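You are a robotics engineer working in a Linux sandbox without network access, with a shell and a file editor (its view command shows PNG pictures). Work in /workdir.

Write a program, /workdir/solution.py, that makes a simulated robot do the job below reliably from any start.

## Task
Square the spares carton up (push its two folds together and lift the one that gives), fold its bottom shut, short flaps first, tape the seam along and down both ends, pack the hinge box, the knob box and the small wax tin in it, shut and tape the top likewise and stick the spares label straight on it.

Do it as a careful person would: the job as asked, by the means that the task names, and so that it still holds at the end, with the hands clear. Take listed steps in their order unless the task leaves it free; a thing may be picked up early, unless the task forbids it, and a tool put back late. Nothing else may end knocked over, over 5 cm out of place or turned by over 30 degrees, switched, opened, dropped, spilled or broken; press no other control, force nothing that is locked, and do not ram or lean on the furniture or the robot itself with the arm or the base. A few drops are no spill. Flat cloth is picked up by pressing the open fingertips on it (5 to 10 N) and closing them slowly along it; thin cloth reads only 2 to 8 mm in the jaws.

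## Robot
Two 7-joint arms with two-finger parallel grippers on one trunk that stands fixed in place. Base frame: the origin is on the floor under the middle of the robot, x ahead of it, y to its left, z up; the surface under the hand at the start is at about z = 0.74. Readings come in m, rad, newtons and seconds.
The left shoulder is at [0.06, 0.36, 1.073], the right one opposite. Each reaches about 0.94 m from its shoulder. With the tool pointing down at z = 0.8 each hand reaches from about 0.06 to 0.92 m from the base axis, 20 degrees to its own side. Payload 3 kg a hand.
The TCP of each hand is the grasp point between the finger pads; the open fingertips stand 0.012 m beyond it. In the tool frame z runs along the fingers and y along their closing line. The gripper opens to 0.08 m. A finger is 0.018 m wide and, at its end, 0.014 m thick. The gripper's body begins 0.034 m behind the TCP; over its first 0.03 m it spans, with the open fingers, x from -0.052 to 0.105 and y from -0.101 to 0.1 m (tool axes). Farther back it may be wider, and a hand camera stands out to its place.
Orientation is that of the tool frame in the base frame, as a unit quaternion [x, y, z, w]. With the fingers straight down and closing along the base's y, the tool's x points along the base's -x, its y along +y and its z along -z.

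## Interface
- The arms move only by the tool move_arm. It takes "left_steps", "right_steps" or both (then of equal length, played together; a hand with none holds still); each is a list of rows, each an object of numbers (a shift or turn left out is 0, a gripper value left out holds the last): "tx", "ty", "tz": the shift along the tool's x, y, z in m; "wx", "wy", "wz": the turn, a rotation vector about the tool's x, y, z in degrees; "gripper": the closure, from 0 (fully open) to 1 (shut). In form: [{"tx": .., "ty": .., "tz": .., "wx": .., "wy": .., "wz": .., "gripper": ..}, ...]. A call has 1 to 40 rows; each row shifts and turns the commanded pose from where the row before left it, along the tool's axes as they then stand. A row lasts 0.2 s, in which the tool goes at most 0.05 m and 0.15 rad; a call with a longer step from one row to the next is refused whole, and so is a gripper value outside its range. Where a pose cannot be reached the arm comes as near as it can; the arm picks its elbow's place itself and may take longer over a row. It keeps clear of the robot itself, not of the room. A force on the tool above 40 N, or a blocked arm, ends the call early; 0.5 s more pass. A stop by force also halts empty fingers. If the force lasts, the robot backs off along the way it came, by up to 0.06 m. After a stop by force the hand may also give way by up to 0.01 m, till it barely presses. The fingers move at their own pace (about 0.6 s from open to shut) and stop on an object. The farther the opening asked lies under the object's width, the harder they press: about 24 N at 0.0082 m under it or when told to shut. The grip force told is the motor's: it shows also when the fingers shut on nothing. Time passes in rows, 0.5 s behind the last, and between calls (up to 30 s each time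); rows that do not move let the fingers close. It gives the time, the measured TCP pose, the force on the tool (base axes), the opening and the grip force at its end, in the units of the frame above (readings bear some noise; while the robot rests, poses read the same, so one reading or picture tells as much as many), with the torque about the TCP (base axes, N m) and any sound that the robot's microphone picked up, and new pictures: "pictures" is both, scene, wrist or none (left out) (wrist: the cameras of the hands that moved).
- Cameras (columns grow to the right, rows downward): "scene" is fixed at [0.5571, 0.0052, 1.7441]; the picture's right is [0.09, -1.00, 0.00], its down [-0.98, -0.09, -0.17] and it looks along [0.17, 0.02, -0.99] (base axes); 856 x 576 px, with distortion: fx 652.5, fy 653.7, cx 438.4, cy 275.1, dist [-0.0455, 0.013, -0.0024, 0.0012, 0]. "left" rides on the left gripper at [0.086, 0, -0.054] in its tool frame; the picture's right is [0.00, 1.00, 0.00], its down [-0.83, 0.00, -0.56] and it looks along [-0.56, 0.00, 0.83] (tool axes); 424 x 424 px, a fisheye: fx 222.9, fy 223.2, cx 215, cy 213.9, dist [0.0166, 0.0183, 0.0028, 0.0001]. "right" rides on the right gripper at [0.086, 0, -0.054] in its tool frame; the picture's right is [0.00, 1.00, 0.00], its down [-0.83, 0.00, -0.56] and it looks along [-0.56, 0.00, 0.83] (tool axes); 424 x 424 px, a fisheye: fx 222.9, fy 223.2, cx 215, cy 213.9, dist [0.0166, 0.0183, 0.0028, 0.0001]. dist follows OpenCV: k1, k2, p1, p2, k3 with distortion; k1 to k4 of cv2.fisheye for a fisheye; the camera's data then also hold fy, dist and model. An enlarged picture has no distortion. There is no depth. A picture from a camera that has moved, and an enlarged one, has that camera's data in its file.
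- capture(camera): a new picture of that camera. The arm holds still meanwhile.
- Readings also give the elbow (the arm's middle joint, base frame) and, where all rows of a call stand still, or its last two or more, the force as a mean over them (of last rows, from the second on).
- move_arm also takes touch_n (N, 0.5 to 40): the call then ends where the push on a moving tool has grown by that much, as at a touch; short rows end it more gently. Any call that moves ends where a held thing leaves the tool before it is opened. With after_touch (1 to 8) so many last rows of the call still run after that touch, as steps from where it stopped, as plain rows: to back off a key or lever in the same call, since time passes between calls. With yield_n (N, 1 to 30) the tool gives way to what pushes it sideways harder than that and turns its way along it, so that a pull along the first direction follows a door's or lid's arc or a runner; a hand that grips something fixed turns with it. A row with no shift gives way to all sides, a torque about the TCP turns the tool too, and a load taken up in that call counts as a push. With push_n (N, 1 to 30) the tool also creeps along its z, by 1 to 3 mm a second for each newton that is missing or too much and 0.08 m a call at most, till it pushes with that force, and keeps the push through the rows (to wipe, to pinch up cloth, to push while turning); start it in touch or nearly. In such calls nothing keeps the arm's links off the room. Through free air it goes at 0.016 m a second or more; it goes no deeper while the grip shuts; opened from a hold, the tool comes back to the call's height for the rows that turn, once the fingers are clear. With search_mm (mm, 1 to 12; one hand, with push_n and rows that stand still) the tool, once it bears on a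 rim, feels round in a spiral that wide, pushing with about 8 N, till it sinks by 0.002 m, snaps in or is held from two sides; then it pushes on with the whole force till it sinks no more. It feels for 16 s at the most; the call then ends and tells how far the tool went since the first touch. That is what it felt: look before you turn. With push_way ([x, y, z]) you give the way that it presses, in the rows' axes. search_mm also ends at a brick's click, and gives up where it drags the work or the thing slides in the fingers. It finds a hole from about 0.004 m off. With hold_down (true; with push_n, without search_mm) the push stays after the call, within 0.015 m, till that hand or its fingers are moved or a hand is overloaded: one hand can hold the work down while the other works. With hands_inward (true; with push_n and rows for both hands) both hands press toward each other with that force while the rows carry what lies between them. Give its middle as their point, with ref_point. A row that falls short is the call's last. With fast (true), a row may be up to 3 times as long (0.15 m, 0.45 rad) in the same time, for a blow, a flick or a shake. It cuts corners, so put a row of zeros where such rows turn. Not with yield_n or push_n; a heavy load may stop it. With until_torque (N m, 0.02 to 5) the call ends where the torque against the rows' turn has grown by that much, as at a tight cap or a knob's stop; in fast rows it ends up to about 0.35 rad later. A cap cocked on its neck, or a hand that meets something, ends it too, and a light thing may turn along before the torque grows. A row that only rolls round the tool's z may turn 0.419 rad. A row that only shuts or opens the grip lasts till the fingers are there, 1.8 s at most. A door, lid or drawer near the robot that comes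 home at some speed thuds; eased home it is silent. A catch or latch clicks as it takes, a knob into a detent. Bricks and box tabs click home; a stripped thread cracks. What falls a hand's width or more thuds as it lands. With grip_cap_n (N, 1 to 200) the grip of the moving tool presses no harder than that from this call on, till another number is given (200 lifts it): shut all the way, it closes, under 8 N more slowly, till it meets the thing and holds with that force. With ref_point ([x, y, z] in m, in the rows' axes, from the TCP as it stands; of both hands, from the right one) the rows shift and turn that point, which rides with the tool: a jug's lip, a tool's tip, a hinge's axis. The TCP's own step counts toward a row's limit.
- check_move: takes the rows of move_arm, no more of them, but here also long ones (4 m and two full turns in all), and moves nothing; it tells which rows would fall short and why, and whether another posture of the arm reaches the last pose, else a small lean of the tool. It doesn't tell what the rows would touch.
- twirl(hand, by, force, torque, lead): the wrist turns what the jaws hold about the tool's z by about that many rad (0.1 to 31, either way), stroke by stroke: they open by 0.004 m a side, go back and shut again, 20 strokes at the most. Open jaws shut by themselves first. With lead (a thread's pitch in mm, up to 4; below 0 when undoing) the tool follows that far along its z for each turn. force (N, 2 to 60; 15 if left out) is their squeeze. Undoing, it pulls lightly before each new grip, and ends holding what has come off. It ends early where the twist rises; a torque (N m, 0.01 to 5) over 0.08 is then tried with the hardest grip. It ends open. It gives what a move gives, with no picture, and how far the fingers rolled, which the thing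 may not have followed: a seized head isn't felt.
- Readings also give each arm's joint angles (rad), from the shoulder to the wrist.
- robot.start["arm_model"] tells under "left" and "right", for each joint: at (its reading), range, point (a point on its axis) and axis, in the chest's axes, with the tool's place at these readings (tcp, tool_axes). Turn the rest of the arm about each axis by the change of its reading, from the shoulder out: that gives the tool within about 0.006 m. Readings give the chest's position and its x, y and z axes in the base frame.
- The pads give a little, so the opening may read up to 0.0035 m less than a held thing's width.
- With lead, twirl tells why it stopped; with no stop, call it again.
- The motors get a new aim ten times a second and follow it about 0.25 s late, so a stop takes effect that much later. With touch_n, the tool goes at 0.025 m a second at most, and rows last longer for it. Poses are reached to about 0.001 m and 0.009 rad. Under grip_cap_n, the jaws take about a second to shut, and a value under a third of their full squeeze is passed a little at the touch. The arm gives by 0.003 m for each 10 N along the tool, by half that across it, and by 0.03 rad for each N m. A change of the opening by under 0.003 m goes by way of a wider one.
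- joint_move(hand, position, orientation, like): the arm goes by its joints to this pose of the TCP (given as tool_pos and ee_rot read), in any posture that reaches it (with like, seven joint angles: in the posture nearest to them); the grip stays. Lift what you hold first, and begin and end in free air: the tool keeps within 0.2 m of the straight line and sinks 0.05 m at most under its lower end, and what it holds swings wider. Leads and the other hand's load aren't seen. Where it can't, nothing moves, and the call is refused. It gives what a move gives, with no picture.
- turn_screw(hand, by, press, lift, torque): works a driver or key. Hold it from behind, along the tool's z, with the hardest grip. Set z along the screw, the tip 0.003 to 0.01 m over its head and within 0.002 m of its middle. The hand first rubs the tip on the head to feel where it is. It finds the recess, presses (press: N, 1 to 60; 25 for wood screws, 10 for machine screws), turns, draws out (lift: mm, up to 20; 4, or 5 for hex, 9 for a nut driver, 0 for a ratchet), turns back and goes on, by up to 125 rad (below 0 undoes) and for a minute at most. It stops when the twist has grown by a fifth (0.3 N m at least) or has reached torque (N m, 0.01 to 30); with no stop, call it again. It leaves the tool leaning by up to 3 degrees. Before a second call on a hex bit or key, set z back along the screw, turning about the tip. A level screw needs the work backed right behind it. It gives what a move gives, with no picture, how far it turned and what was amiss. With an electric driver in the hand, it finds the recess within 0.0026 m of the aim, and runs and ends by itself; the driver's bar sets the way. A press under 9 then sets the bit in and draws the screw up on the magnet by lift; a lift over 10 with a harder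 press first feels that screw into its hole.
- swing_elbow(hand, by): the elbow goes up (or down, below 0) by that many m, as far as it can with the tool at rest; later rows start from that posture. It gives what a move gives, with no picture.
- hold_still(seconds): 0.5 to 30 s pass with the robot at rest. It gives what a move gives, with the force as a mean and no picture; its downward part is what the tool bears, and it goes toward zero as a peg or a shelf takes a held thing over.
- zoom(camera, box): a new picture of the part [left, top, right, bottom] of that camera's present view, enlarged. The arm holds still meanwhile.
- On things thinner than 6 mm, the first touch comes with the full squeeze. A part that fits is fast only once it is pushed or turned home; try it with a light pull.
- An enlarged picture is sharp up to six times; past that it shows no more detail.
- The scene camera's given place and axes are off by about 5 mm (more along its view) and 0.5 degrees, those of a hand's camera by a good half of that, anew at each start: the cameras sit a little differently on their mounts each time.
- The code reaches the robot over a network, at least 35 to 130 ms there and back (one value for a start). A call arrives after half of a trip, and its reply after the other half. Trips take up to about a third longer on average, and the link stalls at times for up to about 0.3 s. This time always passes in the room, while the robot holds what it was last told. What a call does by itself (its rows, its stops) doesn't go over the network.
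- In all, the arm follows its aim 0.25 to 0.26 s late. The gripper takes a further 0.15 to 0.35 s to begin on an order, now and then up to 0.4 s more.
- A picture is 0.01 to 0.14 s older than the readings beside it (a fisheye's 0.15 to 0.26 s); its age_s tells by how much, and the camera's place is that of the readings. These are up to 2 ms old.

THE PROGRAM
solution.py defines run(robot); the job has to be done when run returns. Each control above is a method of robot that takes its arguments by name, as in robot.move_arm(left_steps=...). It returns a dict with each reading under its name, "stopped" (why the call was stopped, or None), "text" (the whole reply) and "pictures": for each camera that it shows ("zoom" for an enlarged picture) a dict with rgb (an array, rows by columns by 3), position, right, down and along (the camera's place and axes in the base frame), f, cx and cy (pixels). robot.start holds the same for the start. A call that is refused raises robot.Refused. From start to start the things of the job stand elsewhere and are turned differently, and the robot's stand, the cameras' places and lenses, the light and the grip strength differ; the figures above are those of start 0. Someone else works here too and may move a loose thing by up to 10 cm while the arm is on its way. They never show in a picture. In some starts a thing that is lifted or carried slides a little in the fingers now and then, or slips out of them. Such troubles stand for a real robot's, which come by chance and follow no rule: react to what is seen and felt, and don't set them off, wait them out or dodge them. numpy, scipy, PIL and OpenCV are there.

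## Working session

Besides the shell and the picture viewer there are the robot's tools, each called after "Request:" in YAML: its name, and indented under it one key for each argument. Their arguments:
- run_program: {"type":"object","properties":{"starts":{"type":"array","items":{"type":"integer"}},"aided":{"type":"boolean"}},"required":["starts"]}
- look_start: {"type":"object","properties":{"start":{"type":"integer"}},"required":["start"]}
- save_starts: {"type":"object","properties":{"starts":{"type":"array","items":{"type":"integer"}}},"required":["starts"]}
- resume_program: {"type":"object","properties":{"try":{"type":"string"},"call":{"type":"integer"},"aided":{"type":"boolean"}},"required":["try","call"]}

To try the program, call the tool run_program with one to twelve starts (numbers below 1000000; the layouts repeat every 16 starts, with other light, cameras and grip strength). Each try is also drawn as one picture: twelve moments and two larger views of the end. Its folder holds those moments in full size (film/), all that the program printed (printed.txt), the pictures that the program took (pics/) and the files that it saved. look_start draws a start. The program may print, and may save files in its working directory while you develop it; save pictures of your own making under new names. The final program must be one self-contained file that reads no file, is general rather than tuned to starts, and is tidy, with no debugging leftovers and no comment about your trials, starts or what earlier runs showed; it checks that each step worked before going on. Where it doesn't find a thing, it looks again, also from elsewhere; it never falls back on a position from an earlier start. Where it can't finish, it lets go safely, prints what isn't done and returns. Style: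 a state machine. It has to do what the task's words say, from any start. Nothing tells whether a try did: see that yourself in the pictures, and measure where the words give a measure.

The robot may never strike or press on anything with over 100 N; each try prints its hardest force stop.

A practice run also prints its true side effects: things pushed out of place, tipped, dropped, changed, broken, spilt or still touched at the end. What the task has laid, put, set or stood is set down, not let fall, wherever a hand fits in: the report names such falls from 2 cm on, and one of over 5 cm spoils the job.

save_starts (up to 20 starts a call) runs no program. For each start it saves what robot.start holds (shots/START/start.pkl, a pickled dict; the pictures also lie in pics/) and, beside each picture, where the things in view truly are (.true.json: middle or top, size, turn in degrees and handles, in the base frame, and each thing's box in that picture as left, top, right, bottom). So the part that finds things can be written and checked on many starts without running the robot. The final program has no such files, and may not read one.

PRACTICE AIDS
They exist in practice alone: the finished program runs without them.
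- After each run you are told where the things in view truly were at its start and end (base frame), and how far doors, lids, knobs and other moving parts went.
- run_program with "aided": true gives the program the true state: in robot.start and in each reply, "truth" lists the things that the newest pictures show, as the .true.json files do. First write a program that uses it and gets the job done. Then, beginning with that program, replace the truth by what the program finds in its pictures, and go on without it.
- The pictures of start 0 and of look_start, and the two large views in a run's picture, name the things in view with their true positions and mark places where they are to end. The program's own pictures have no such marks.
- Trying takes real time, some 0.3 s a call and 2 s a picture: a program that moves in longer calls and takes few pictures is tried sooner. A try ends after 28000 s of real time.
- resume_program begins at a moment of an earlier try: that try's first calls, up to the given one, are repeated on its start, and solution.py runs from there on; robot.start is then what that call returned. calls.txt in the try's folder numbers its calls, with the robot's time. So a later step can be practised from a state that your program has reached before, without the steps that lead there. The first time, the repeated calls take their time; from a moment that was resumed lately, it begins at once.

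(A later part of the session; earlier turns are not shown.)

```bash
cd /workdir; cat src/p1.py; cat src/p2.py
```

```text
"""Erects, tapes, packs, shuts and labels the spares carton.

The file has four parts: poses, the arms, sight (outlines of simple solids are fitted to the pictures of
the two hand cameras) and the job itself, a state machine. Lengths are in metres and angles in degrees.
"""
from collections import Counter
from dataclasses import dataclass, replace
from functools import partial
from itertools import product

import cv2
import numpy as np
from scipy.spatial.transform import Rotation

X, Y, Z = np.eye(3)
SIDE = {"left": 1, "right": -1}
TABLE = 0.74

# The hand, in its tool frame.
OPEN = 0.08
FINGERTIP = 0.012
FINGER_HALF_WIDTH = 0.009
FINGER_THICKNESS = 0.014
CAMERA = np.array([0.086, 0.0, -0.054])


class Setback(Exception):
    """A step did not turn out as it should."""


# ---------------------------------------------------------------------------------------------- poses

def sin(degrees):
    return np.sin(np.radians(degrees))


def cos(degrees):
    return np.cos(np.radians(degrees))


def wrap(degrees, period=360):
    return (degrees + period / 2) % period - period / 2


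def unit(vector):
    return np.asarray(vector, float) / np.linalg.norm(vector)


def heading(vector):
    return np.degrees(np.arctan2(vector[1], vector[0]))


def rot(axis, degrees):
    return Rotation.from_rotvec(unit(axis) * np.radians(degrees)).as_matrix()


def pose(position, rotation=np.eye(3)):
    matrix = np.eye(4)
    matrix[:3, :3], matrix[:3, 3] = rotation, position
    return matrix


def standing(x, y, yaw, z=TABLE):
    """The frame of a thing that stands level."""
    return pose([x, y, z], rot(Z, yaw))


def axes(z, x):
    """The rotation with this z axis whose x axis lies as near as it can to the one given."""
    y = unit(np.cross(z, x))
    return np.column_stack([np.cross(y, unit(z)), y, unit(z)])


def down(yaw):
    """Fingers straight down; at yaw 0 the hand's camera is on the robot's side."""
    return rot(Z, yaw) @ axes(-Z, -X)


def carry(frame, points):
    """Points given in a frame, in the axes that the frame is given in."""
    return np.asarray(points, float) @ frame[:3, :3].T + frame[:3, 3]


def shifted(frame, by):
    return pose(frame[:3, 3] + by, frame[:3, :3])


def raised(frame, by):
    return shifted(frame, by * Z)


def backed(frame, by):
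    """A hand pose drawn back along the fingers."""
    return shifted(frame, -by * frame[:3, 2])


def touching(point, rotation, across=0.0, along=0.0):
    """The hand pose that puts a spot on the fingers' ends (its tool x and y) at a point."""
    return pose(np.asarray(point) - rotation @ [across, along, FINGERTIP], rotation)


def between(start, end):
    """Shift and rotation vector (rad) from one pose to another, in the first one's axes."""
    step = np.linalg.inv(start) @ end
    return step[:3, 3], Rotation.from_matrix(step[:3, :3]).as_rotvec()


def blend(start, end, share):
    shift, turn = between(start, end)
    return start @ pose(share * shift, Rotation.from_rotvec(share * turn).as_matrix())


# ----------------------------------------------------------------------------------------------- arms

class Arms:
    """Moves the hands through poses given in the base frame and keeps the newest readings."""

    def __init__(self, robot):
        self.robot = robot
        self.reply = robot.start
        self.aim = {hand: self.at(hand) for hand in SIDE}
        self.load = {hand: 0.0 for hand in SIDE}
        self.sounds = ""

    def at(self, hand):
        return pose(self.reply[f"{hand}_tool_pos"], Rotation.from_quat(self.reply[f"{hand}_ee_rot"]).as_matrix())

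    def force(self, hand):
        """What pushes on the hand, apart from the weight of its load."""
        return np.array(self.reply[f"{hand}_ft_force"]) + self.load[hand] * Z

    def width(self, hand):
        return self.reply[f"{hand}_grip_width"]

    def shoulder(self, hand):
        return np.array(self.reply["chest position"]) + [0.06, 0.36 * SIDE[hand], 0]

    def wrist(self, hand, target):
        """Where the wrist is for a hand pose, from the shoulder."""
        return backed(target, 0.21)[:3, 3] - self.shoulder(hand)

    def twist(self, hand, target):
        """How far the last joint is turned for a pose with the fingers roughly down, outward being positive."""
        return wrap(SIDE[hand] * (heading(-target[:3, 0]) - heading(self.wrist(hand, target))) + 45) - 45

    def reaches(self, hand, target, spare=0.0):
        """Whether the arm is long enough for a pose and its last joint turns far enough."""
        wrist = self.wrist(hand, target)
        axial = wrist @ target[:3, 2]
        radial = np.linalg.norm(wrist - axial * target[:3, 2])
        return np.hypot(axial, radial - 0.088) < 0.705 - spare and -200 < self.twist(hand, target) < 105

    def wound(self, hand, way):
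        """A way from the hand's aim, with half-way poses where the short way round would pass the wrist's stop."""
        poses = []
        for start, end in zip([self.aim[hand], *way], way):
            first, last = (heading(self.wrist(hand, at)) + SIDE[hand] * self.twist(hand, at) for at in (start, end))
            if abs(last - first) > 150 and max(start[2, 2], end[2, 2]) < -0.45:
                poses.append(pose(blend(start, end, 0.4)[:3, 3], down((first + last) / 2)))
            poses.append(end)
        return poses

    def move(self, left=None, right=None, step=0.04, turn=0.13, width=None, **options):
        """Takes one hand or both through poses, by at most `step` m and `turn` rad a row.

        Returns whether a touch (option touch_n) ended the move. Any other stop is a setback.
        """
        ways = {hand: way for hand, way in (("left", left), ("right", right)) if way is not None}
        widths = width if isinstance(width, dict) else {hand: width for hand in ways}
        for hand, way in ways.items():
            if np.linalg.norm(self.force(hand)) < 1.6:
                self.aim[hand] = self.at(hand)
            ways[hand] = self.wound(hand, [way] if isinstance(way, np.ndarray) else list(way))
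        rows = self.rows(ways, step, turn)
        for first in range(0, len(rows), 40):
            steps = {f"{hand}_steps": [] for hand in ways}
            for row, hand in product(rows[first:first + 40], ways):
                shift, spin = between(self.aim[hand], row[hand])
                values = map(float, [*shift, *np.degrees(spin)])
                steps[f"{hand}_steps"].append(dict(zip(("tx", "ty", "tz", "wx", "wy", "wz"), values)))
                self.aim[hand] = row[hand]
            for hand in ways:
                if widths.get(hand) is not None:
                    steps[f"{hand}_steps"][0]["gripper"] = self.closure(widths[hand])
            if self.play(steps, options):
                return True
            self.check_arrival(ways)
        return False

    def rows(self, ways, step, turn):
        """Cuts the hands' ways into rows that keep in time with each other and begin and end gently."""
        legs = max(map(len, ways.values()))
        ways = {hand: [self.aim[hand]] + way + way[-1:] * (legs - len(way)) for hand, way in ways.items()}
        lengths = [max(np.linalg.norm(part) / most + 1e-6 for way in ways.values()
                       for part, most in zip(between(way[leg], way[leg + 1]), (step, turn))) for leg in range(legs)]
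        total = sum(lengths)
        pace = [0.6] + [1.0] * int(np.ceil(max(total - 1.3, 0))) + [0.5, 0.2] if total > 0.3 else [1.0]
        progress = np.interp(np.cumsum(pace) / sum(pace) * total, np.cumsum([0] + lengths), range(legs + 1))
        return [{hand: blend(way[leg], way[leg + 1], reached - leg) for hand, way in ways.items()}
                for reached in progress for leg in [min(int(reached), legs - 1)]]

    def play(self, steps, options):
        self.reply = self.robot.move_arm(**steps, **options)
        self.sounds += str(self.reply.get("heard") or "")
        stopped = self.reply["stopped"]
        if stopped:
            self.aim = {hand: self.at(hand) for hand in SIDE}
            if "touch_n" not in options or "as much as" not in stopped:
                raise Setback(f"the arm {stopped}")
        return bool(stopped)

    def check_arrival(self, hands):
        for hand in hands:
            shift, turn = map(np.linalg.norm, between(self.at(hand), self.aim[hand]))
            shift -= 0.0008 * np.linalg.norm(self.force(hand))
            if shift > 0.006 or turn > 0.07:
                self.aim[hand] = self.at(hand)
            if shift > 0.025 or turn > 0.25:
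                raise Setback(f"the {hand} hand fell short of its aim")

    @staticmethod
    def closure(width):
        return float(np.clip(1 - width / OPEN, 0, 1))

    def grip(self, hand, width, **options):
        """Sends the fingers to an opening and returns the one that they reach."""
        self.play({f"{hand}_steps": [{"gripper": self.closure(width)}]}, options)
        return self.width(hand)

    def rest(self, *hands, **options):
        """Holds still for a steady reading."""
        self.play({f"{hand}_steps": [{}, {}] for hand in hands}, options)

    def lift_elbow(self, hand):
        """Over many moves the elbow creeps out toward the side wall; in free air, this brings it back on top."""
        joints = list(self.reply[f"{hand}_joint angles"])
        if abs(joints[2]) > 0.25:
            joints[0], joints[2] = joints[0] + joints[2] * np.cos(joints[1]), 0.0
            self.reply = self.robot.joint_move(hand=hand, position=list(self.reply[f"{hand}_tool_pos"]),
                                               orientation=list(self.reply[f"{hand}_ee_rot"]), like=joints)
            self.aim[hand] = self.at(hand)

    def press(self, hand, target, newtons):
        """Goes to a pose a little under a surface and trims the depth to bear down with this force."""
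        self.move(**{hand: target}, step=0.008)
        self.rest(hand)
        excess = self.force(hand)[2] - newtons
        self.move(**{hand: raised(self.aim[hand], np.clip(excess * 0.00045, -0.006, 0.006))}, step=0.008)


def gaze(target, yaw, tilt, distance):
    """The hand pose whose camera has `target` in the middle of what the fingers leave free."""
    rotation = rot(Z, yaw) @ rot(Y, -tilt) @ down(0)
    return pose(np.asarray(target) - rotation @ (CAMERA + distance * np.array([-sin(14), 0, cos(14)])), rotation)


# ---------------------------------------------------------------------------------------------- sight

# Each colour has a measure of the logarithms of red, green and blue, about 1 on it and 0 around it, that tells
# it apart in any light, and weights for the plain values, which put its edges in the right place.
COLOURS = {
    "card": (lambda r, g, b: (r - b + 0.3) / 0.75, (1, 0, -1)),
    "shaded card": (lambda r, g, b: (r - b + 0.35) / 0.6 + np.clip(5 - b, 0, 1) / 2, (1, 0, -1)),
    "green": (lambda r, g, b: (g - 0.7 * r - 0.3 * b - 0.3 * np.maximum(r - b, 0)) / 0.35, (-1.5, 1, -0.3)),
    "blue": (lambda r, g, b: (1.5 * b - r / 2 - g - 0.1) / 0.7, (-1, -0.7, 1)),
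    "yellow": (lambda r, g, b: np.minimum((g - r / 2 - b / 2) / 0.35, (r - b + 0.2) / 0.8), (0.5, 0.5, -1)),
    "red": (lambda r, g, b: (r / 2 + b / 2 - g) / 0.4, (0.7, -1, 0.3)),
    "white": (lambda r, g, b: (r - np.log(70)) / 0.9 - 2 * np.maximum(np.abs(r - b) - 0.3, 0), (1, 0, 0)),
}


class View:
    """One picture of a hand's camera. `mount` corrects the camera's stated place (a shift and a turn)."""

    def __init__(self, hand, picture, mount, width):
        self.hand, self.mount, self.picture = hand, mount, picture
        self.position = np.array(picture["position"])
        self.axes = np.column_stack([unit(picture[axis]) for axis in ("right", "down", "along")])
        self.centre = np.array([picture["cx"], picture["cy"]]) - 0.5
        self.rgb = np.asarray(picture["rgb"], np.float32)
        self.gap = picture["f"] * np.arctan(width / 0.22) - 10
        self.maps = {}

    def colour(self, name):
        if name not in self.maps:
            measure, weights = COLOURS[name]
            likeness = np.clip(measure(*np.log(np.moveaxis(self.rgb, 2, 0) + 6)), -0.2, 1.3)
            self.maps[name] = np.dstack([likeness, self.rgb @ weights]).astype(np.float32)
        return self.maps[name]

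    def pixels(self, points, mount=None):
        mount = self.mount if mount is None else mount
        rays = (points - self.position) @ self.axes
        x, y, z = np.moveaxis(rays + mount[:3] + np.cross(mount[3:], rays), -1, 0)
        radius = np.hypot(x, y) + 1e-12
        angle = np.arctan2(radius, z)
        scale = angle * np.polyval([*self.picture["dist"][::-1], 1], angle ** 2) / radius
        return self.centre + np.stack([self.picture["f"] * scale * x, self.picture["fy"] * scale * y], -1)

    def shows(self, pixels):
        """Which pixels lie in the picture and clear of the camera's own hand."""
        right, low = np.moveaxis(pixels - self.centre, -1, 0)
        framed = (np.abs(right) < 203) & (low > -208) & (np.hypot(right, low) < 235)
        return framed & ((low < 48) | ((low < 115) & (np.abs(right) < self.gap)))

    def read(self, colour, pixels):
        """A colour's likeness and its plain weighted value at a grid of pixels."""
        grid = pixels.astype(np.float32)
        values = cv2.remap(self.colour(colour), grid, None, cv2.INTER_LINEAR, borderMode=cv2.BORDER_REPLICATE)
        return np.moveaxis(values, 2, 0)

    def outline(self, solids):
        """Spots along the outline of some convex solids: two corners each and the share of the way between."""
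        corners = np.concatenate(solids)
        rays = (corners - self.position) @ axes(corners.mean(0) - self.position, self.axes[:, 0])
        flat = (self.picture["f"] * rays[:, :2] / np.maximum(rays[:, 2:], 0.02)).astype(np.float32)
        ends = np.cumsum([0] + [len(solid) for solid in solids])
        hulls = [low + cv2.convexHull(flat[low:high], returnPoints=False).ravel() for low, high in zip(ends, ends[1:])]
        first = np.concatenate(hulls)
        second = np.concatenate([np.roll(hull, -1) for hull in hulls])
        sides = flat[second] - flat[first]
        lengths = np.linalg.norm(sides, axis=1) + 1e-6
        outward = np.column_stack([sides[:, 1], -sides[:, 0]]) / lengths[:, None]
        along = np.interp(np.arange(1, lengths.sum(), 3), np.cumsum([0, *lengths]), range(len(first) + 1))
        side, share = along.astype(int), along % 1
        beside = flat[first[side]] + share[:, None] * sides[side] + 2.5 * outward[side]
        beyond = beside @ outward.T - np.sum(flat[first] * outward, 1)
        free = np.maximum.reduceat(beyond, np.cumsum([0] + [len(hull) for hull in hulls[:-1]]), 1).min(1) > 0
        return first[side[free]], second[side[free]], share[free, None]

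    def match(self, colour, solids, reach):
        """Looks for the colour's edge within `reach` pixels of each spot of the solids' outline."""
        first, second, share = self.outline(solids)
        corners = np.concatenate(solids)
        spots = corners[first] + share * (corners[second] - corners[first])
        pixels = self.pixels(spots)
        ahead = self.pixels(spots + 0.01 * (corners[second] - corners[first])) - pixels
        normals = np.column_stack([ahead[:, 1], -ahead[:, 0]]) / (np.linalg.norm(ahead, axis=1)[:, None] + 1e-9)
        offsets = np.arange(-reach - 1, reach + 2)
        lines = self.read(colour, pixels[:, None] + np.arange(-reach - 4, reach + 5)[:, None] * normals[:, None])
        means = (lines[..., :-2] + lines[..., 1:-1] + lines[..., 2:]) / 3
        inside, (drop, steps) = means[0, :, :-4], means[..., :-4] - means[..., 4:]
        merit = (inside > 0.4) * np.clip(drop, 0, 0.5) * np.sqrt(np.maximum(steps, 0))
        peaks = (steps[:, 1:-1] >= steps[:, :-2]) & (steps[:, 1:-1] > steps[:, 2:])
        merit = merit[:, 1:-1] * peaks * np.exp(-0.5 * (offsets[1:-1] / reach) ** 2)
        row, top = np.arange(len(merit)), 1 + np.argmax(merit, 1)
        before, peak, after = (steps[row, top + k] for k in (-1, 0, 1))
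        offset = offsets[top] + np.clip((after - before) / (2 * np.maximum(2 * peak - before - after, 1e-3)), -1, 1)
        edges = pixels + offset[:, None] * normals
        shown = self.shows(pixels)
        found = shown & self.shows(edges) & (merit.max(1) > 0) & (drop[row, top] > 0.15) & (peak > 12)
        return Match(first[found], second[found], share[found], edges[found], normals[found], shown.sum(), len(shown))


@dataclass
class Match:
    """Edges found in a picture for spots on an outline, and how many spots were in sight, of how many."""
    first: np.ndarray
    second: np.ndarray
    share: np.ndarray
    edges: np.ndarray
    normals: np.ndarray
    shown: int
    spots: int

    def misses(self, view, corners, mount):
        spots = corners[self.first] + self.share * (corners[self.second] - corners[self.first])
        return np.sum((view.pixels(spots, mount) - self.edges) * self.normals, 1)


def fit(views, colour, model, guess, spread, reaches=(10, 6, 4, 3), aligning=False):
    """Adjusts the numbers of a model (numbers -> convex solids) till its outline lies on the colour's edges.

    `spread` says how far each number may be from the guess. When aligning, six more numbers for each hand
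    follow the model's own: its camera's mount. Returns the numbers and the share of the outline that fits.
    """
    guess, spread = np.array(guess, float), np.array(spread, float)
    own = len(guess) - 12 * aligning

    def misses(numbers):
        corners = np.concatenate(model(numbers[:own]))
        mounts = dict(zip(SIDE, numbers[own:].reshape(-1, 6)))
        return np.concatenate([match.misses(view, corners, mounts.get(view.hand))
                               for view, match in zip(views, matches)])

    numbers = guess.copy()
    for reach in reaches:
        matches = [view.match(colour, model(numbers[:own]), reach) for view in views]
        miss = misses(numbers)
        slopes = np.column_stack([(misses(numbers + nudge) - miss) * 100 for nudge in np.diag(spread / 100)])
        change = np.zeros(len(guess))
        for scale in reach * np.array([1, 0.5, 0.3, 0.2]):
            weights = 0.3 / (1 + ((miss + slopes @ change) / scale) ** 2) ** 2
            change = -np.linalg.solve(slopes.T * weights @ slopes + np.eye(len(guess)),
                                      slopes.T * weights @ miss + (numbers - guess) / spread)
        numbers += change * spread
    shown = max(sum(match.shown for match in matches), 0.8 * min(match.spots for match in matches), 1)
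    return numbers, np.sum(np.abs(misses(numbers)) < 1.5) / shown


def best(fits):
    return max(fits, key=lambda result: result[1])


def block(xs, ys, zs):
    return np.array(list(product(xs, ys, zs)), float)


def drum(x, y, radius, zs):
    return np.array([[x + radius * cos(angle), y + radius * sin(angle), z] for angle in range(0, 360, 15) for z in zs])


@dataclass(frozen=True, eq=False)
class Thing:
    """Something that lies level, known by the solids in it that have one colour (`in_shade`: if its sides are dark)."""
    name: str
    colour: str
    solids: tuple
    yaws: range
    size: tuple = ()
    in_shade: tuple = ()

    def model(self, place, shaded=False):
        frame = standing(*place)
        return [carry(frame, solid) for solid in (self.in_shade if shaded else self.solids)]

    def gap(self, place, points):
        """How far points lie from the thing's footprint, seen from above."""
        local = (np.asarray(points)[..., :2] - place[:2]) @ rot(Z, place[2])[:2, :2]
        return np.linalg.norm(np.maximum(np.abs(local) - np.array(self.size[:2]) / 2, 0), axis=-1)

    def rim(self, place, length=0.0, width=0.0):
        """Points round the footprint, made longer and wider by so much."""
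        spots = block((-0.5, 0, 0.5), (-0.5, 0, 0.5), [0]) * np.add(self.size, (length, width, 0))
        return carry(standing(*place), spots)

    def fit(self, views, place):
        """The place near this one that best fits the views, and how well it fits."""
        return best(fit(views, self.colour, partial(self.model, shaded=shaded), place, [0.02, 0.02, 10, 0.0001], (8, 5, 3, 3))
                    for shaded in {False, bool(self.in_shade)})

    def search(self, views):
        """The best place (x, y, yaw, z) anywhere on the table, and how well it fits."""
        return best(self.fit(views, place) for view in views for place in self.candidates(view))

    def candidates(self, view):
        """The places where a stencil of the thing best fits the view, spread out as a map of the table."""
        corners = np.concatenate(self.solids)
        radius = np.linalg.norm(corners[:, :2], axis=1).max()
        cell = max(0.003, radius / 35)
        xs, ys = np.meshgrid(np.arange(0.36, 1.15, cell), np.arange(-0.8, 0.8, cell))
        pixels = view.pixels(np.stack([xs, ys, np.full_like(xs, TABLE + corners[:, 2].max())], -1))
        chart = np.where(view.shows(pixels), view.read(self.colour, pixels)[0], np.float32(0.3))
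        half = int(radius / cell) + 4
        responses = []
        for yaw in self.yaws:
            stencil = np.zeros((2 * half + 1,) * 2, np.float32)
            for solid in self.solids:
                cells = np.rint((solid @ rot(Z, yaw).T)[:, :2] / cell + half).astype(np.int32)
                cv2.fillConvexPoly(stencil, cv2.convexHull(cells), 1)
            border = cv2.dilate(stencil, np.ones((5, 5))) - stencil
            responses.append(cv2.filter2D(chart, -1, stencil / stencil.sum() - border / border.sum()))
        response, turned = np.where(xs > 0.5, np.max(responses, 0), -1), np.argmax(responses, 0)
        for _ in range(2):
            top = np.unravel_index(np.argmax(response), response.shape)
            yield np.array([xs[top], ys[top], self.yaws[turned[top]], TABLE])
            response[np.hypot(xs - xs[top], ys - ys[top]) < radius] = -1


def printed_box(name, colour, length, width, height):
    """A small box, known by the coloured patch on its lid."""
    patch = block((-0.4 * length, 0.4 * length), (-0.35 * width, 0.35 * width), [height])
    return Thing(name, colour, (patch,), range(0, 180, 15), (length, width, height))


HINGES = printed_box("hinge box", "green", 0.1, 0.048, 0.03)
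KNOBS = printed_box("knob box", "blue", 0.085, 0.052, 0.036)
TIN = Thing("small wax tin", "yellow", (drum(0, 0, 0.028, (0.002, 0.034)),), range(1), (0.056, 0.056, 0.034),
            in_shade=(drum(0, 0, 0.028, [0.033]),))
ITEMS = (HINGES, KNOBS, TIN)
GUN = Thing("tape gun", "red", (block((-0.1535, -0.03), (-0.026, -0.006), (0.018, 0.04)),
                                drum(0.037, 0.009, 0.037, [0.052])), range(0, 360, 10))
FEEDER_HEIGHT = 0.075
LABEL = Thing("spares label", "white", (block((-0.038, 0.038), (-0.057, 0.057), [FEEDER_HEIGHT]),), range(-170, 0, 10))
FLAT = Thing("flat carton", "card", (block((-0.1285, 0.1285), (0.03, 0.191), (0.004, 0.009)),
                                     block((-0.1315, 0.1315), (-0.191, 0.03), (0.008, 0.0125))),
             range(-60, 61, 6), (0.262, 0.38, 0.0125))

# The opened carton: inside half sizes, board and flaps. Its frame has x along the seam and the front wall at -y.
HALF_LENGTH, HALF_WIDTH, BOARD, FLAP = 0.11, 0.08, 0.0035, 0.08


@dataclass(frozen=True)
class Carton:
    """The opened carton: `lying` on its front wall, standing `inverted` on its top flaps, or `upright`.

    `shear` is the angle at its corners. The flaps that are uppermost (when lying, those toward the robot)
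    are at 0 in line with their walls and at 90 when shut; `ends` are the short ones at -x and +x.
    """
    posture: str
    x: float
    y: float
    yaw: float
    shear: float = 90
    front: float = 0
    back: float = 0
    ends: tuple = (0, 0)

    @property
    def frame(self):
        level = standing(self.x, self.y, self.yaw)
        if self.posture != "lying":
            return level
        return level @ pose([0.131, 0, BOARD + HALF_WIDTH * sin(self.shear)], axes(-X, -Y))

    @property
    def long_hinge(self):
        return 0.103 if self.posture == "upright" else 0.182

    @property
    def short_hinge(self):
        return self.long_hinge - 0.0035

    @property
    def top(self):
        return self.long_hinge + BOARD / 2

    def numbers(self):
        return [self.x, self.y, self.yaw, self.shear, self.front, self.back, *self.ends]

    def adjusted(self, numbers):
        return Carton(self.posture, *numbers[:6], tuple(numbers[6:]))

    def sequels(self):
        """This carton and what the next step, or part of it, may have made of it."""
        if self.posture == "lying":
            return [self, Carton("inverted", self.x + 0.01, self.y + 0.05, self.yaw - 95, self.shear)]
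        folded = [replace(self, shear=90, front=front, back=back, ends=(ends, ends))
                  for front, back, ends in ((0, -29, 67), (0, -8, 67), (25, -15, 80), (45, 45, 87), (90, 90, 90))]
        turned = [replace(self, yaw=yaw) for yaw in (0, -45, -90)]
        return [self, *folded, *turned, Carton("upright", self.x, self.y, self.yaw)]

    def solids(self):
        across = np.array([cos(self.shear), sin(self.shear), 0])
        plates = [(-HALF_WIDTH * across, X, HALF_LENGTH, self.long_hinge, self.front),
                  (HALF_WIDTH * across, -X, HALF_LENGTH, self.long_hinge, self.back),
                  (-HALF_LENGTH * X, -across, HALF_WIDTH, self.short_hinge, self.ends[0]),
                  (HALF_LENGTH * X, across, HALF_WIDTH, self.short_hinge, self.ends[1])]
        solids = []
        for middle, along, half, hinge, fold in plates:
            out = np.cross(along, Z)
            wall = block((-half - 0.002, half + 0.002), (0, BOARD), (self.long_hinge - hinge, hinge))
            flap = block((0.002 - half, half - 0.002), (-BOARD / 2, BOARD / 2), (0, FLAP)) @ rot(X, fold).T
            solids += [middle + solid @ [along, out, Z] for solid in (wall, flap + [0, BOARD / 2, hinge])]
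        if self.posture == "upright":
            solids.append(block((-HALF_LENGTH, HALF_LENGTH), (-HALF_WIDTH, HALF_WIDTH), (0, 0.007)))
        frame = self.frame
        return [carry(frame, solid) for solid in solids]

    def fit(self, views):
        """The carton that best fits the views, starting from this one, and how well it fits.

        The views tell little about an upright front flap, so one that has not been folded is taken as straight.
        """
        front, slack = (-2.5, 0.5) if abs(self.front) < 10 else (self.front, 12)
        numbers, score = fit(views, "shaded card", lambda numbers: self.adjusted(numbers).solids(),
                             replace(self, front=front).numbers(), [0.03, 0.03, 10, 8, slack, 12, 10, 10],
                             (18, 14, 10, 7, 5, 3, 3))
        return self.adjusted(numbers), score
```

```bash
cd /workdir; sed -n 1,420p src/p3.py
```

```text
# ------------------------------------------------------------------------------- hand poses for the work

STATION_X = 0.64
TRAVEL_Z = 1.07
GUN_WEIGHT = 4.1
GUN_ROLLER = np.array([0.141, -0.05, 0.029])
GUN_GRASP = pose([-0.036, -0.016, 0.029], down(0))


def aloft(hand_pose, height=TRAVEL_Z):
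    """The same pose, raised to a height from which the hand can travel."""
    return raised(hand_pose, max(height - hand_pose[2, 3], 0))


def on_folds(flat, middle, left_rise, right_rise, squeeze, left_lean, right_lean):
    """Both hands, with their fingers' edges on the folds of a carton whose two lower walls rise in a V."""
    crease = np.array([0, middle, 0.004])
    left = crease + 2 * HALF_LENGTH * np.array([0, cos(left_rise), sin(left_rise)])
    right = crease + 2 * HALF_WIDTH * np.array([0, -cos(right_rise), sin(right_rise)])
    inward = squeeze * unit(right - left)
    return on_fold(flat, 1, left + inward, left_lean), on_fold(flat, -1, right - inward, right_lean)


def on_fold(flat, side, point, lean):
    return flat @ touching(point, rot(X, -side * lean) @ down(90 * side), across=FINGER_HALF_WIDTH)


def on_short_flap(carton, side, shear, fold, radius, off=0.0):
    """The open hand, leaning outward, with its inner finger on the outside of a short flap."""
    along = -np.array([cos(shear), sin(shear), 0])
    out = side * np.cross(along, Z)
    point = (-side * HALF_LENGTH * X + carton.short_hinge * Z + 0.01 * side * along
             + radius * (cos(fold) * Z - sin(fold) * out) + (BOARD + off) * (cos(fold) * out + sin(fold) * Z))
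    rotation = axes(-cos(35) * Z - sin(35) * out, along)
    return carton.frame @ touching(point, rotation, along=-np.sign(rotation[:, 1] @ out) * (OPEN / 2 + FINGER_THICKNESS))


def on_long_flap(carton, side, fold, radius, lean, off=0.0, inside=False):
    """The half open hand, leaning outward, with both fingers on one face of a long flap."""
    out = side * Y
    normal = (-1 if inside else 1) * (cos(fold) * out + sin(fold) * Z)
    point = (HALF_WIDTH * out + carton.long_hinge * Z + radius * (cos(fold) * Z - sin(fold) * out)
             + (off if inside else off + BOARD) * normal)
    rotation = axes(-cos(lean) * Z - sin(lean) * out, out)
    return carton.frame @ touching(point, rotation, across=-FINGER_HALF_WIDTH * np.sign(rotation[:, 0] @ normal))


def on_front_edge(carton, fold, radius):
    """The fingers' ends on the front flap's free edge: pushed there, the carton does not slide away."""
    point = np.array([0, -HALF_WIDTH, carton.long_hinge]) + rot(X, -fold) @ [0, -0.002, radius]
    return carton.frame @ touching(point, axes(sin(32) * Y - cos(32) * Z, -Y))


def with_gun(carton, x, height, slope, y=0.0):
    """The hand that holds the gun's roller at a point over the seam, the gun sloping down away from the robot."""
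    forward, up = cos(slope) * X - sin(slope) * Z, sin(slope) * X + cos(slope) * Z
    rotation = np.column_stack([forward, up, np.cross(forward, up)])
    return carton.frame @ pose([x, y, carton.top + height] - rotation @ GUN_ROLLER, rotation) @ GUN_GRASP


def on_long_walls(carton, height, roll, slope, gap):
    """Both open hands, pointing at each other, with their fingers' ends on the two long walls."""
    reach = HALF_WIDTH + BOARD + gap + FINGER_HALF_WIDTH * abs(sin(slope))
    height += FINGER_HALF_WIDTH * (1 - cos(slope))
    return tuple(carton.frame @ touching([0, side * reach, height],
                                         rot(Y, roll) @ rot(X, side * slope) @ axes(-side * Y, Z)) for side in (1, -1))


def in_carton(carton, x, height, roll):
    """The hand, which only just fits, inside the carton; a roll swings its fingers toward the near end."""
    return carton.frame @ pose([x - 0.068 * sin(roll), -0.022, height], rot(Y, roll) @ down(-90))


def pinching(frame, x, height, pitch, width=0.0):
    """The hand that slopes down along a frame's x, with the inner edge of its lower fingertip at a point."""
    rotation = axes(cos(pitch) * X - sin(pitch) * Z, -Y)
    return frame @ touching([x, 0, height], rotation, along=-np.sign(rotation[2, 1]) * width / 2)


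# -------------------------------------------------------------------------------------------- the job

class Job:
    """The state machine. Each state does one step, checks it and returns the state that follows."""

    TRIES = 4

    def __init__(self, robot):
        self.arms = Arms(robot)
        self.mounts = {hand: np.zeros(6) for hand in SIDE}
        self.places = {}
        self.held = {}
        self.carton = None
        self.station_y = None
        self.unpacked = list(ITEMS)
        self.undone = ["square the carton up", "fold the bottom shut", "tape the bottom", "pack the carton",
                       "fold the top shut", "tape the top", "stick the label on"]

    def run(self):
        state, setbacks = self.survey, Counter()
        while state:
            try:
                state = self.step(state)
            except (Setback, self.arms.robot.Refused) as setback:
                print(f"{state.__name__}: {setback}")
                setbacks[state] += 1
                self.let_go()
                state = self.take_stock if setbacks[state] < self.TRIES else None
        print(f"Not done: {', '.join(self.undone)}." if self.undone else "The carton is packed, shut and labelled.")

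    def step(self, state):
        return state()

    def tick_off(self, step):
        if step in self.undone:
            self.undone.remove(step)

    def let_go(self):
        """Takes both hands up out of the work and sets down what they hold."""
        for hand in SIDE:
            try:
                thing, _ = self.held.get(hand, (None, None))
                if thing and self.arms.width(hand) < 0.015:
                    self.forget(hand)
                elif not thing and 0.001 < self.arms.width(hand) < 0.01:
                    self.arms.grip(hand, 0.03)
                if hand in self.held and thing is GUN:
                    self.stand_by("left")
                    self.put_gun_back()
                self.arms.move(**{hand: aloft(self.arms.at(hand))}, step=0.02)
                if hand in self.held:
                    self.set_down(hand, self.places[thing])
            except (Setback, self.arms.robot.Refused) as setback:
                print(f"while letting go: {setback}")

    def both(self, pairs, **options):
        """Moves the two hands together through (left, right) pairs of poses."""
        left, right = zip(*pairs)
        return self.arms.move(left, right, **options)

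    # Looking.

    def views(self, width=None, **ways):
        """Takes hands to places and a picture from each."""
        self.arms.move(**ways, width=width)
        self.arms.rest(*ways, pictures="wrist")
        pictures = self.arms.reply["pictures"]
        return [View(hand, pictures[hand], self.mounts[hand], self.arms.width(hand)) for hand in ways]

    def table_views(self):
        """Ever new views of the whole table."""
        for x, y, yaw in ((0.72, 0.26, 0), (0.78, 0.42, -25), (0.78, 0.13, 0)):
            yield self.views(**{hand: [aloft(self.arms.at(hand)), gaze([x, y * side, TABLE], yaw * side, 12, 0.47)]
                                for hand, side in SIDE.items()})

    def locate(self, thing, views):
        """Looks for a thing in some views, first where it was, and notes its place. Returns whether it was seen."""
        place, score = thing.fit(views, self.places[thing]) if thing in self.places else (None, 0)
        if score < 0.65:
            place, score = best([thing.search(views), (place, score)])
        if thing in ITEMS and not self.carton and FLAT in self.places and FLAT.gap(self.places[FLAT], place) == 0:
            place, score = thing.fit(views, [*place[:3], TABLE + FLAT.size[2]])
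        if score > 0.45:
            self.places[thing] = place
        return score > 0.45

    def find(self, things):
        """Searches the table for things, from more places if need be. Returns the first views."""
        first = None
        for views in self.table_views():
            first = first or views
            things = [thing for thing in things if not self.locate(thing, views)]
            if not things:
                return first
        raise Setback(f"the {things[0].name} is not to be seen")

    def close_in(self, hand, thing, look_from, width):
        """Looks at a thing from close by till it is seen to lie where the hand is aimed."""
        for _ in range(4):
            expected = self.places[thing]
            spot = look_from(expected)
            way = [aloft(spot, min(self.arms.at(hand)[2, 3], TRAVEL_Z)), spot]
            if not self.locate(thing, self.views(**{hand: way}, width=width)):
                break
            if np.linalg.norm(self.places[thing][:2] - expected[:2]) < 0.012:
                return self.places[thing]
        raise Setback(f"the {thing.name} is not where it was")

    def inspect(self, *expected):
        """Looks at the opened carton with both cameras and sees whether it is as expected or as it was."""
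        guesses = [*expected, *filter(None, [self.carton])]
        middle = [guesses[0].x, guesses[0].y, TABLE + 0.7 * guesses[0].long_hinge]
        for swing in (60, 35):
            views = self.views(**{hand: [aloft(self.arms.at(hand)), gaze(middle, -swing * side, 27, 0.42)]
                                  for hand, side in SIDE.items()})
            for hand in SIDE:
                self.arms.lift_elbow(hand)
            carton, score = best(guess.fit(views) for guess in guesses)
            for guess, x, y in product(guesses[:2], (0, -0.06, 0.06), (0, -0.06, 0.06)):
                if score < 0.65:
                    carton, score = best([(carton, score), replace(guess, x=guess.x + x, y=guess.y + y).fit(views)])
            moved = (replace(guess, x=carton.x, y=carton.y, yaw=carton.yaw) for guess in guesses)
            carton, score = best([(carton, score), *(guess.fit(views) for guess in moved)])
            if score > 0.5:
                self.carton = carton
                return views
        raise Setback("the carton is not as it should be")

    # Handling loose things.

    def grasp_for(self, hand, item, place, most_lean=35):
        """The most upright grasp of an item that the arm reaches, or None."""
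        centre = carry(standing(*place), [0, 0, item.size[2] - 0.004])
        away = heading(centre - self.arms.shoulder(hand))
        yaws = away + np.arange(0, 360, 30) if item is TIN else place[2] + np.array([0, 180])
        others = [other for other in self.unpacked if other is not item]
        for lean in range(0, most_lean + 1, 5):
            options = []
            for yaw in yaws:
                pitch, roll = lean * np.clip(2 * cos(away - yaw), -1, 1), min(lean, 12) * sin(away - yaw)
                grasp = pose(centre + 0.0001 * lean * Z, rot(Z, yaw) @ rot(Y, -pitch) @ rot(X, roll) @ down(0))
                if pitch <= 20 and self.arms.reaches(hand, grasp, 0.005):
                    fingers = carry(grasp, [[0, -0.045, 0], [0, 0.045, 0]])
                    room = min([0.025] + [other.gap(self.places[other], fingers).min() for other in others])
                    options.append((room - 0.00002 * abs(wrap(yaw - away + 60 * SIDE[hand])), grasp))
            if options:
                return max(options, key=lambda option: option[0])[1]
        return None

    def pick_up(self, hand, thing, grasp_at, width):
        """Grasps a thing that is `width` wide and lifts it a little; `grasp_at` gives the grasp for its place."""
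        def grasp_or_stop(place):
            if (grasp := grasp_at(place)) is None:
                raise Setback(f"the {thing.name} is out of reach")
            return grasp

        place = self.close_in(hand, thing, lambda place: backed(grasp_or_stop(place), 0.12), OPEN)
        grasp = grasp_or_stop(place)
        self.arms.move(**{hand: backed(grasp, 0.035)}, step=0.025, width=width + 0.022)
        if self.arms.move(**{hand: grasp}, step=0.01, touch_n=8):
            raise Setback(f"the fingers came down on something by the {thing.name}")
        if abs(self.arms.grip(hand, 0) - width) > 0.005:
            self.arms.grip(hand, OPEN)
            raise Setback(f"the fingers missed the {thing.name}")
        self.held[hand] = thing, np.linalg.inv(standing(*place)) @ self.arms.at(hand)
        self.arms.load[hand] = GUN_WEIGHT if thing is GUN else 1.3
        self.arms.move(**{hand: raised(grasp, 0.06)}, step=0.012)
        if self.arms.width(hand) < width - 0.006:
            raise Setback(f"the {thing.name} slipped out")

    def forget(self, hand):
        self.held.pop(hand, None)
        self.arms.load[hand] = 0.0

    def release(self, hand):
        """Opens the fingers just enough to leave what they hold."""
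        self.forget(hand)
        self.arms.grip(hand, self.arms.width(hand) + 0.016)

    def set_down(self, hand, place):
        thing, grasp = self.held[hand]
        target = standing(*place) @ grasp
        self.arms.move(**{hand: [aloft(target, self.arms.at(hand)[2, 3]), raised(target, 0.025)]}, step=0.03, turn=0.1)
        self.arms.move(**{hand: raised(target, -0.006)}, touch_n=1.5 + self.arms.load[hand] * 0.6)
        self.release(hand)
        self.places[thing] = place
        self.arms.move(**{hand: backed(self.arms.at(hand), 0.09)}, step=0.025)

    def room_at(self, item, place):
        """How far an item at a place, with fingers at its sides, would be from the other things."""
        rim = np.concatenate([item.rim(place), item.rim(place, -item.size[0], 0.04)])
        others = [(other, self.places[other]) for other in (*self.unpacked, FLAT) if other is not item]
        return min(other.gap(where, rim).min() for other, where in others)

    def is_parked(self, item, place):
        """Whether an item is out of the way of the work and can be picked from straight above."""
        return (item.rim(place)[:, 1].min() > self.station_y + 0.24
                and FLAT.gap(self.places[FLAT], item.rim(place)).min() > 0.025
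                and self.grasp_for("left", item, place, 5) is not None)

    def parking_place(self, item):
        """The roomiest place to the left of the work for the item that the left hand holds."""
        now, shoulder = self.places[item], self.arms.shoulder("left")
        options = []
        for x, y, turn in product(np.arange(0.57, 0.83, 0.025), np.arange(0.28, 0.46, 0.025), (0, 40, -40)):
            y += self.station_y
            place = np.array([x, y, now[2] + turn + heading([x, y] - shoulder[:2]) - heading(now[:2] - shoulder[:2]), TABLE])
            rim = item.rim(place)
            if rim[:, 0].min() > 0.53 and self.station_y + 0.25 < rim[:, 1].min() and rim[:, 1].max() < self.station_y + 0.49:
                cost = 0.02 * np.linalg.norm(place[:2] - now[:2]) + 0.00005 * abs(turn)
                options.append((cost - min(self.room_at(item, place), 0.045), place))
        for _, place in sorted(options, key=lambda option: option[0]):
            if (self.arms.reaches("left", standing(*place) @ self.held["left"][1], 0.01) and self.is_parked(item, place)
                    and self.grasp_for("left", item, place + [0.01, 0, 0, 0], 0) is not None):
                return place
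        raise Setback(f"there is no room for the {item.name}")

    def pull_nearer(self, item):
        """Slides an item that is too far off to be grasped toward the robot, with the fingertips on its lid."""
        hand = min(SIDE, key=lambda hand: np.linalg.norm(self.places[item][:2] - self.arms.shoulder(hand)[:2]))

        def contact(place):
            away = heading(place[:2] - self.arms.shoulder(hand)[:2])
            for forward, lean in product((0.006, -0.002, -0.01, -0.016), (30, 45)):
                spot = standing(*place[:2], away, place[3]) @ touching(
                    [forward, 0, item.size[2]], rot(Y, -lean) @ down(180), across=-FINGER_HALF_WIDTH)
                if self.arms.reaches(hand, spot):
                    return spot
            raise Setback(f"the {item.name} is out of reach")

        def merit(shift):
            graspable = self.grasp_for(hand, item, place + 0.8 * shift, 30) is not None
            return graspable, min(self.room_at(item, place + shift), 0.01) - 0.05 * np.linalg.norm(shift)

        place = self.close_in(hand, item, lambda place: backed(contact(place), 0.12), OPEN)
        back = heading(self.arms.shoulder(hand)[:2] - place[:2])
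        shift = max((length * np.array([cos(back + swerve), sin(back + swerve), 0, 0])
                     for length in (0.03, 0.045, 0.06, 0.08) for swerve in (0, 30, -30, 55, -55)), key=merit)
        spot = contact(place)
        self.arms.move(**{hand: raised(spot, 0.015)}, step=0.025, width=0)
        self.arms.press(hand, raised(spot, -0.002), 4)
        self.arms.move(**{hand: shifted(self.arms.aim[hand], [*shift[:2], 0])}, step=0.008)
        self.arms.move(**{hand: backed(raised(self.arms.aim[hand], 0.02), 0.06)}, step=0.02)
        self.places[item] = place + shift

    # The states.

    def survey(self):
        """Finds everything, learns from the flat carton how the cameras sit and chooses where to work."""
        views = self.find([FLAT, GUN, LABEL, *ITEMS])
        x, y = self.places[FLAT][:2]
        for reach, yaw, tilt in ((0.17, 70, -8), (0, -60, 27)):
            views += self.views(**{hand: gaze([x, y + reach * side, TABLE + 0.04], yaw * side, tilt, 0.42)
                                   for hand, side in SIDE.items()})
        numbers, score = fit(views, FLAT.colour, FLAT.model, [*self.places[FLAT], *np.zeros(12)],
                             [0.02, 0.02, 5, 0.0001] + ([0.002] * 3 + [0.004] * 3) * 2, (6, 4, 3, 3), aligning=True)
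        if score < 0.55:
            raise Setback("the views of the flat carton do not agree")
        self.places[FLAT] = numbers[:4]
        for hand, mount in zip(SIDE, numbers[4:].reshape(2, 6)):
            self.mounts[hand][:] = mount
        roller = carry(standing(*self.places[GUN]), [[0.141, -0.05, 0], [0.037, 0.008, 0]])[:, 1] + [0.013, 0.054]
        feeder = carry(standing(*self.places[LABEL]), block((-0.06, 0.06), (-0.03, 0.085), [0]))[:, 1]
        self.station_y = max(roller.max() + 0.27, feeder.max() + 0.24, -0.05)
        return self.clear_space

    def clear_space(self):
        """Brings the things to be packed to the left of the work and within easy reach, the nearest first."""
        waiting = [item for item in ITEMS if not self.is_parked(item, self.places[item])]
        if not waiting:
            return self.place_flat
        item = min(waiting, key=lambda item: self.places[item][0])
        hand = next((hand for hand in SIDE if self.grasp_for(hand, item, self.places[item]) is not None), None)
        self.stand_by(*SIDE)
        if hand is None:
            self.pull_nearer(item)
            return self.clear_space
        self.pick_up(hand, item, lambda place: self.grasp_for(hand, item, place), item.size[1])
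        if hand == "left":
            self.set_down(hand, self.parking_place(item))
        else:
            x, y, _ = carry(standing(*self.places[FLAT]), [0, -0.03, 0])
            self.set_down(hand, np.array([x, y, self.places[item][2], TABLE + FLAT.size[2]]))
        return self.clear_space

    def stand_by(self, *hands):
        """Takes hands up and out of the way."""
        self.arms.move(**{hand: [aloft(self.arms.at(hand), TABLE + 0.2),
                                 pose([0.55, self.station_y + 0.33 * SIDE[hand], 1.1], down(-50 * SIDE[hand]))]
                          for hand in hands})
        for hand in hands:
            self.arms.lift_elbow(hand)

    def look_at_flat(self):
        x, y = self.places[FLAT][:2]
        views = self.views(**{hand: [aloft(self.arms.at(hand), TABLE + 0.2), gaze([x, y + 0.12 * side, TABLE], 0, 8, 0.34)]
                              for hand, side in SIDE.items()})
        for hand in SIDE:
            self.arms.lift_elbow(hand)
        if not self.locate(FLAT, views):
            self.find([FLAT])
        return self.places[FLAT]

    def place_flat(self):
        """Slides the flat carton to the station, square to the robot."""
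        target = np.array([STATION_X + 0.005, self.station_y, 0, TABLE])

        def hands(place, height):
            return [standing(*place) @ touching([0, 0.135 * side, top + height], down(60 * side))
                    for side, top in ((1, 0.009), (-1, 0.0125))]

        for _ in range(3):
            place = self.look_at_flat()
            if np.linalg.norm(place[:2] - target[:2]) < 0.012 and abs(place[2]) < 4:
                return self.square_up
            self.both([hands(place, 0.03)], width=0.04)
            self.both([hands(place, -0.003)], step=0.008)
            self.both([hands(target, -0.003)], step=0.012)
            self.both([hands(target, 0.03)], step=0.02)
            self.places[FLAT] = target
        raise Setback("the flat carton will not slide")

    def square_up(self):
        """Pushes the two folds together, lifts the left one, which gives, and works the tube past square."""
        flat = standing(*self.places[FLAT])

        def at_folds(gap, left_height=0.0, right_height=0.0):
            return (on_fold(flat, 1, [0, 0.19 + gap, 0.003 + left_height], 5),
                    on_fold(flat, -1, [0, -0.19 - gap, 0.0095 + right_height], 7))

        self.both([at_folds(0.012, 0.035, 0.035)], width=0.04)
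        self.both([at_folds(0.012)], step=0.008)
        self.both([at_folds(0.009)], step=0.008)
        self.both([at_folds(-0.012)], step=0.004)
        if min(side * self.arms.force(hand)[1] for hand, side in SIDE.items()) < 8:
            self.both([at_folds(0.012)], step=0.008)
            raise Setback("the fingers missed the folds")
        self.both([at_folds(-0.0125, 0.03)], step=0.004)
        self.both([on_folds(flat, *row) for row in (
            (-0.03, 11, 6, 0.007, 5, 12), (-0.03, 15, 13, 0.005, 10, 20), (-0.03, 21, 21, 0.004, 16, 28),
            (-0.03, 28, 28, 0.003, 22, 35), (-0.03, 36, 35, 0.002, 28, 40), (-0.03, 45, 43, 0.002, 33, 44),
```

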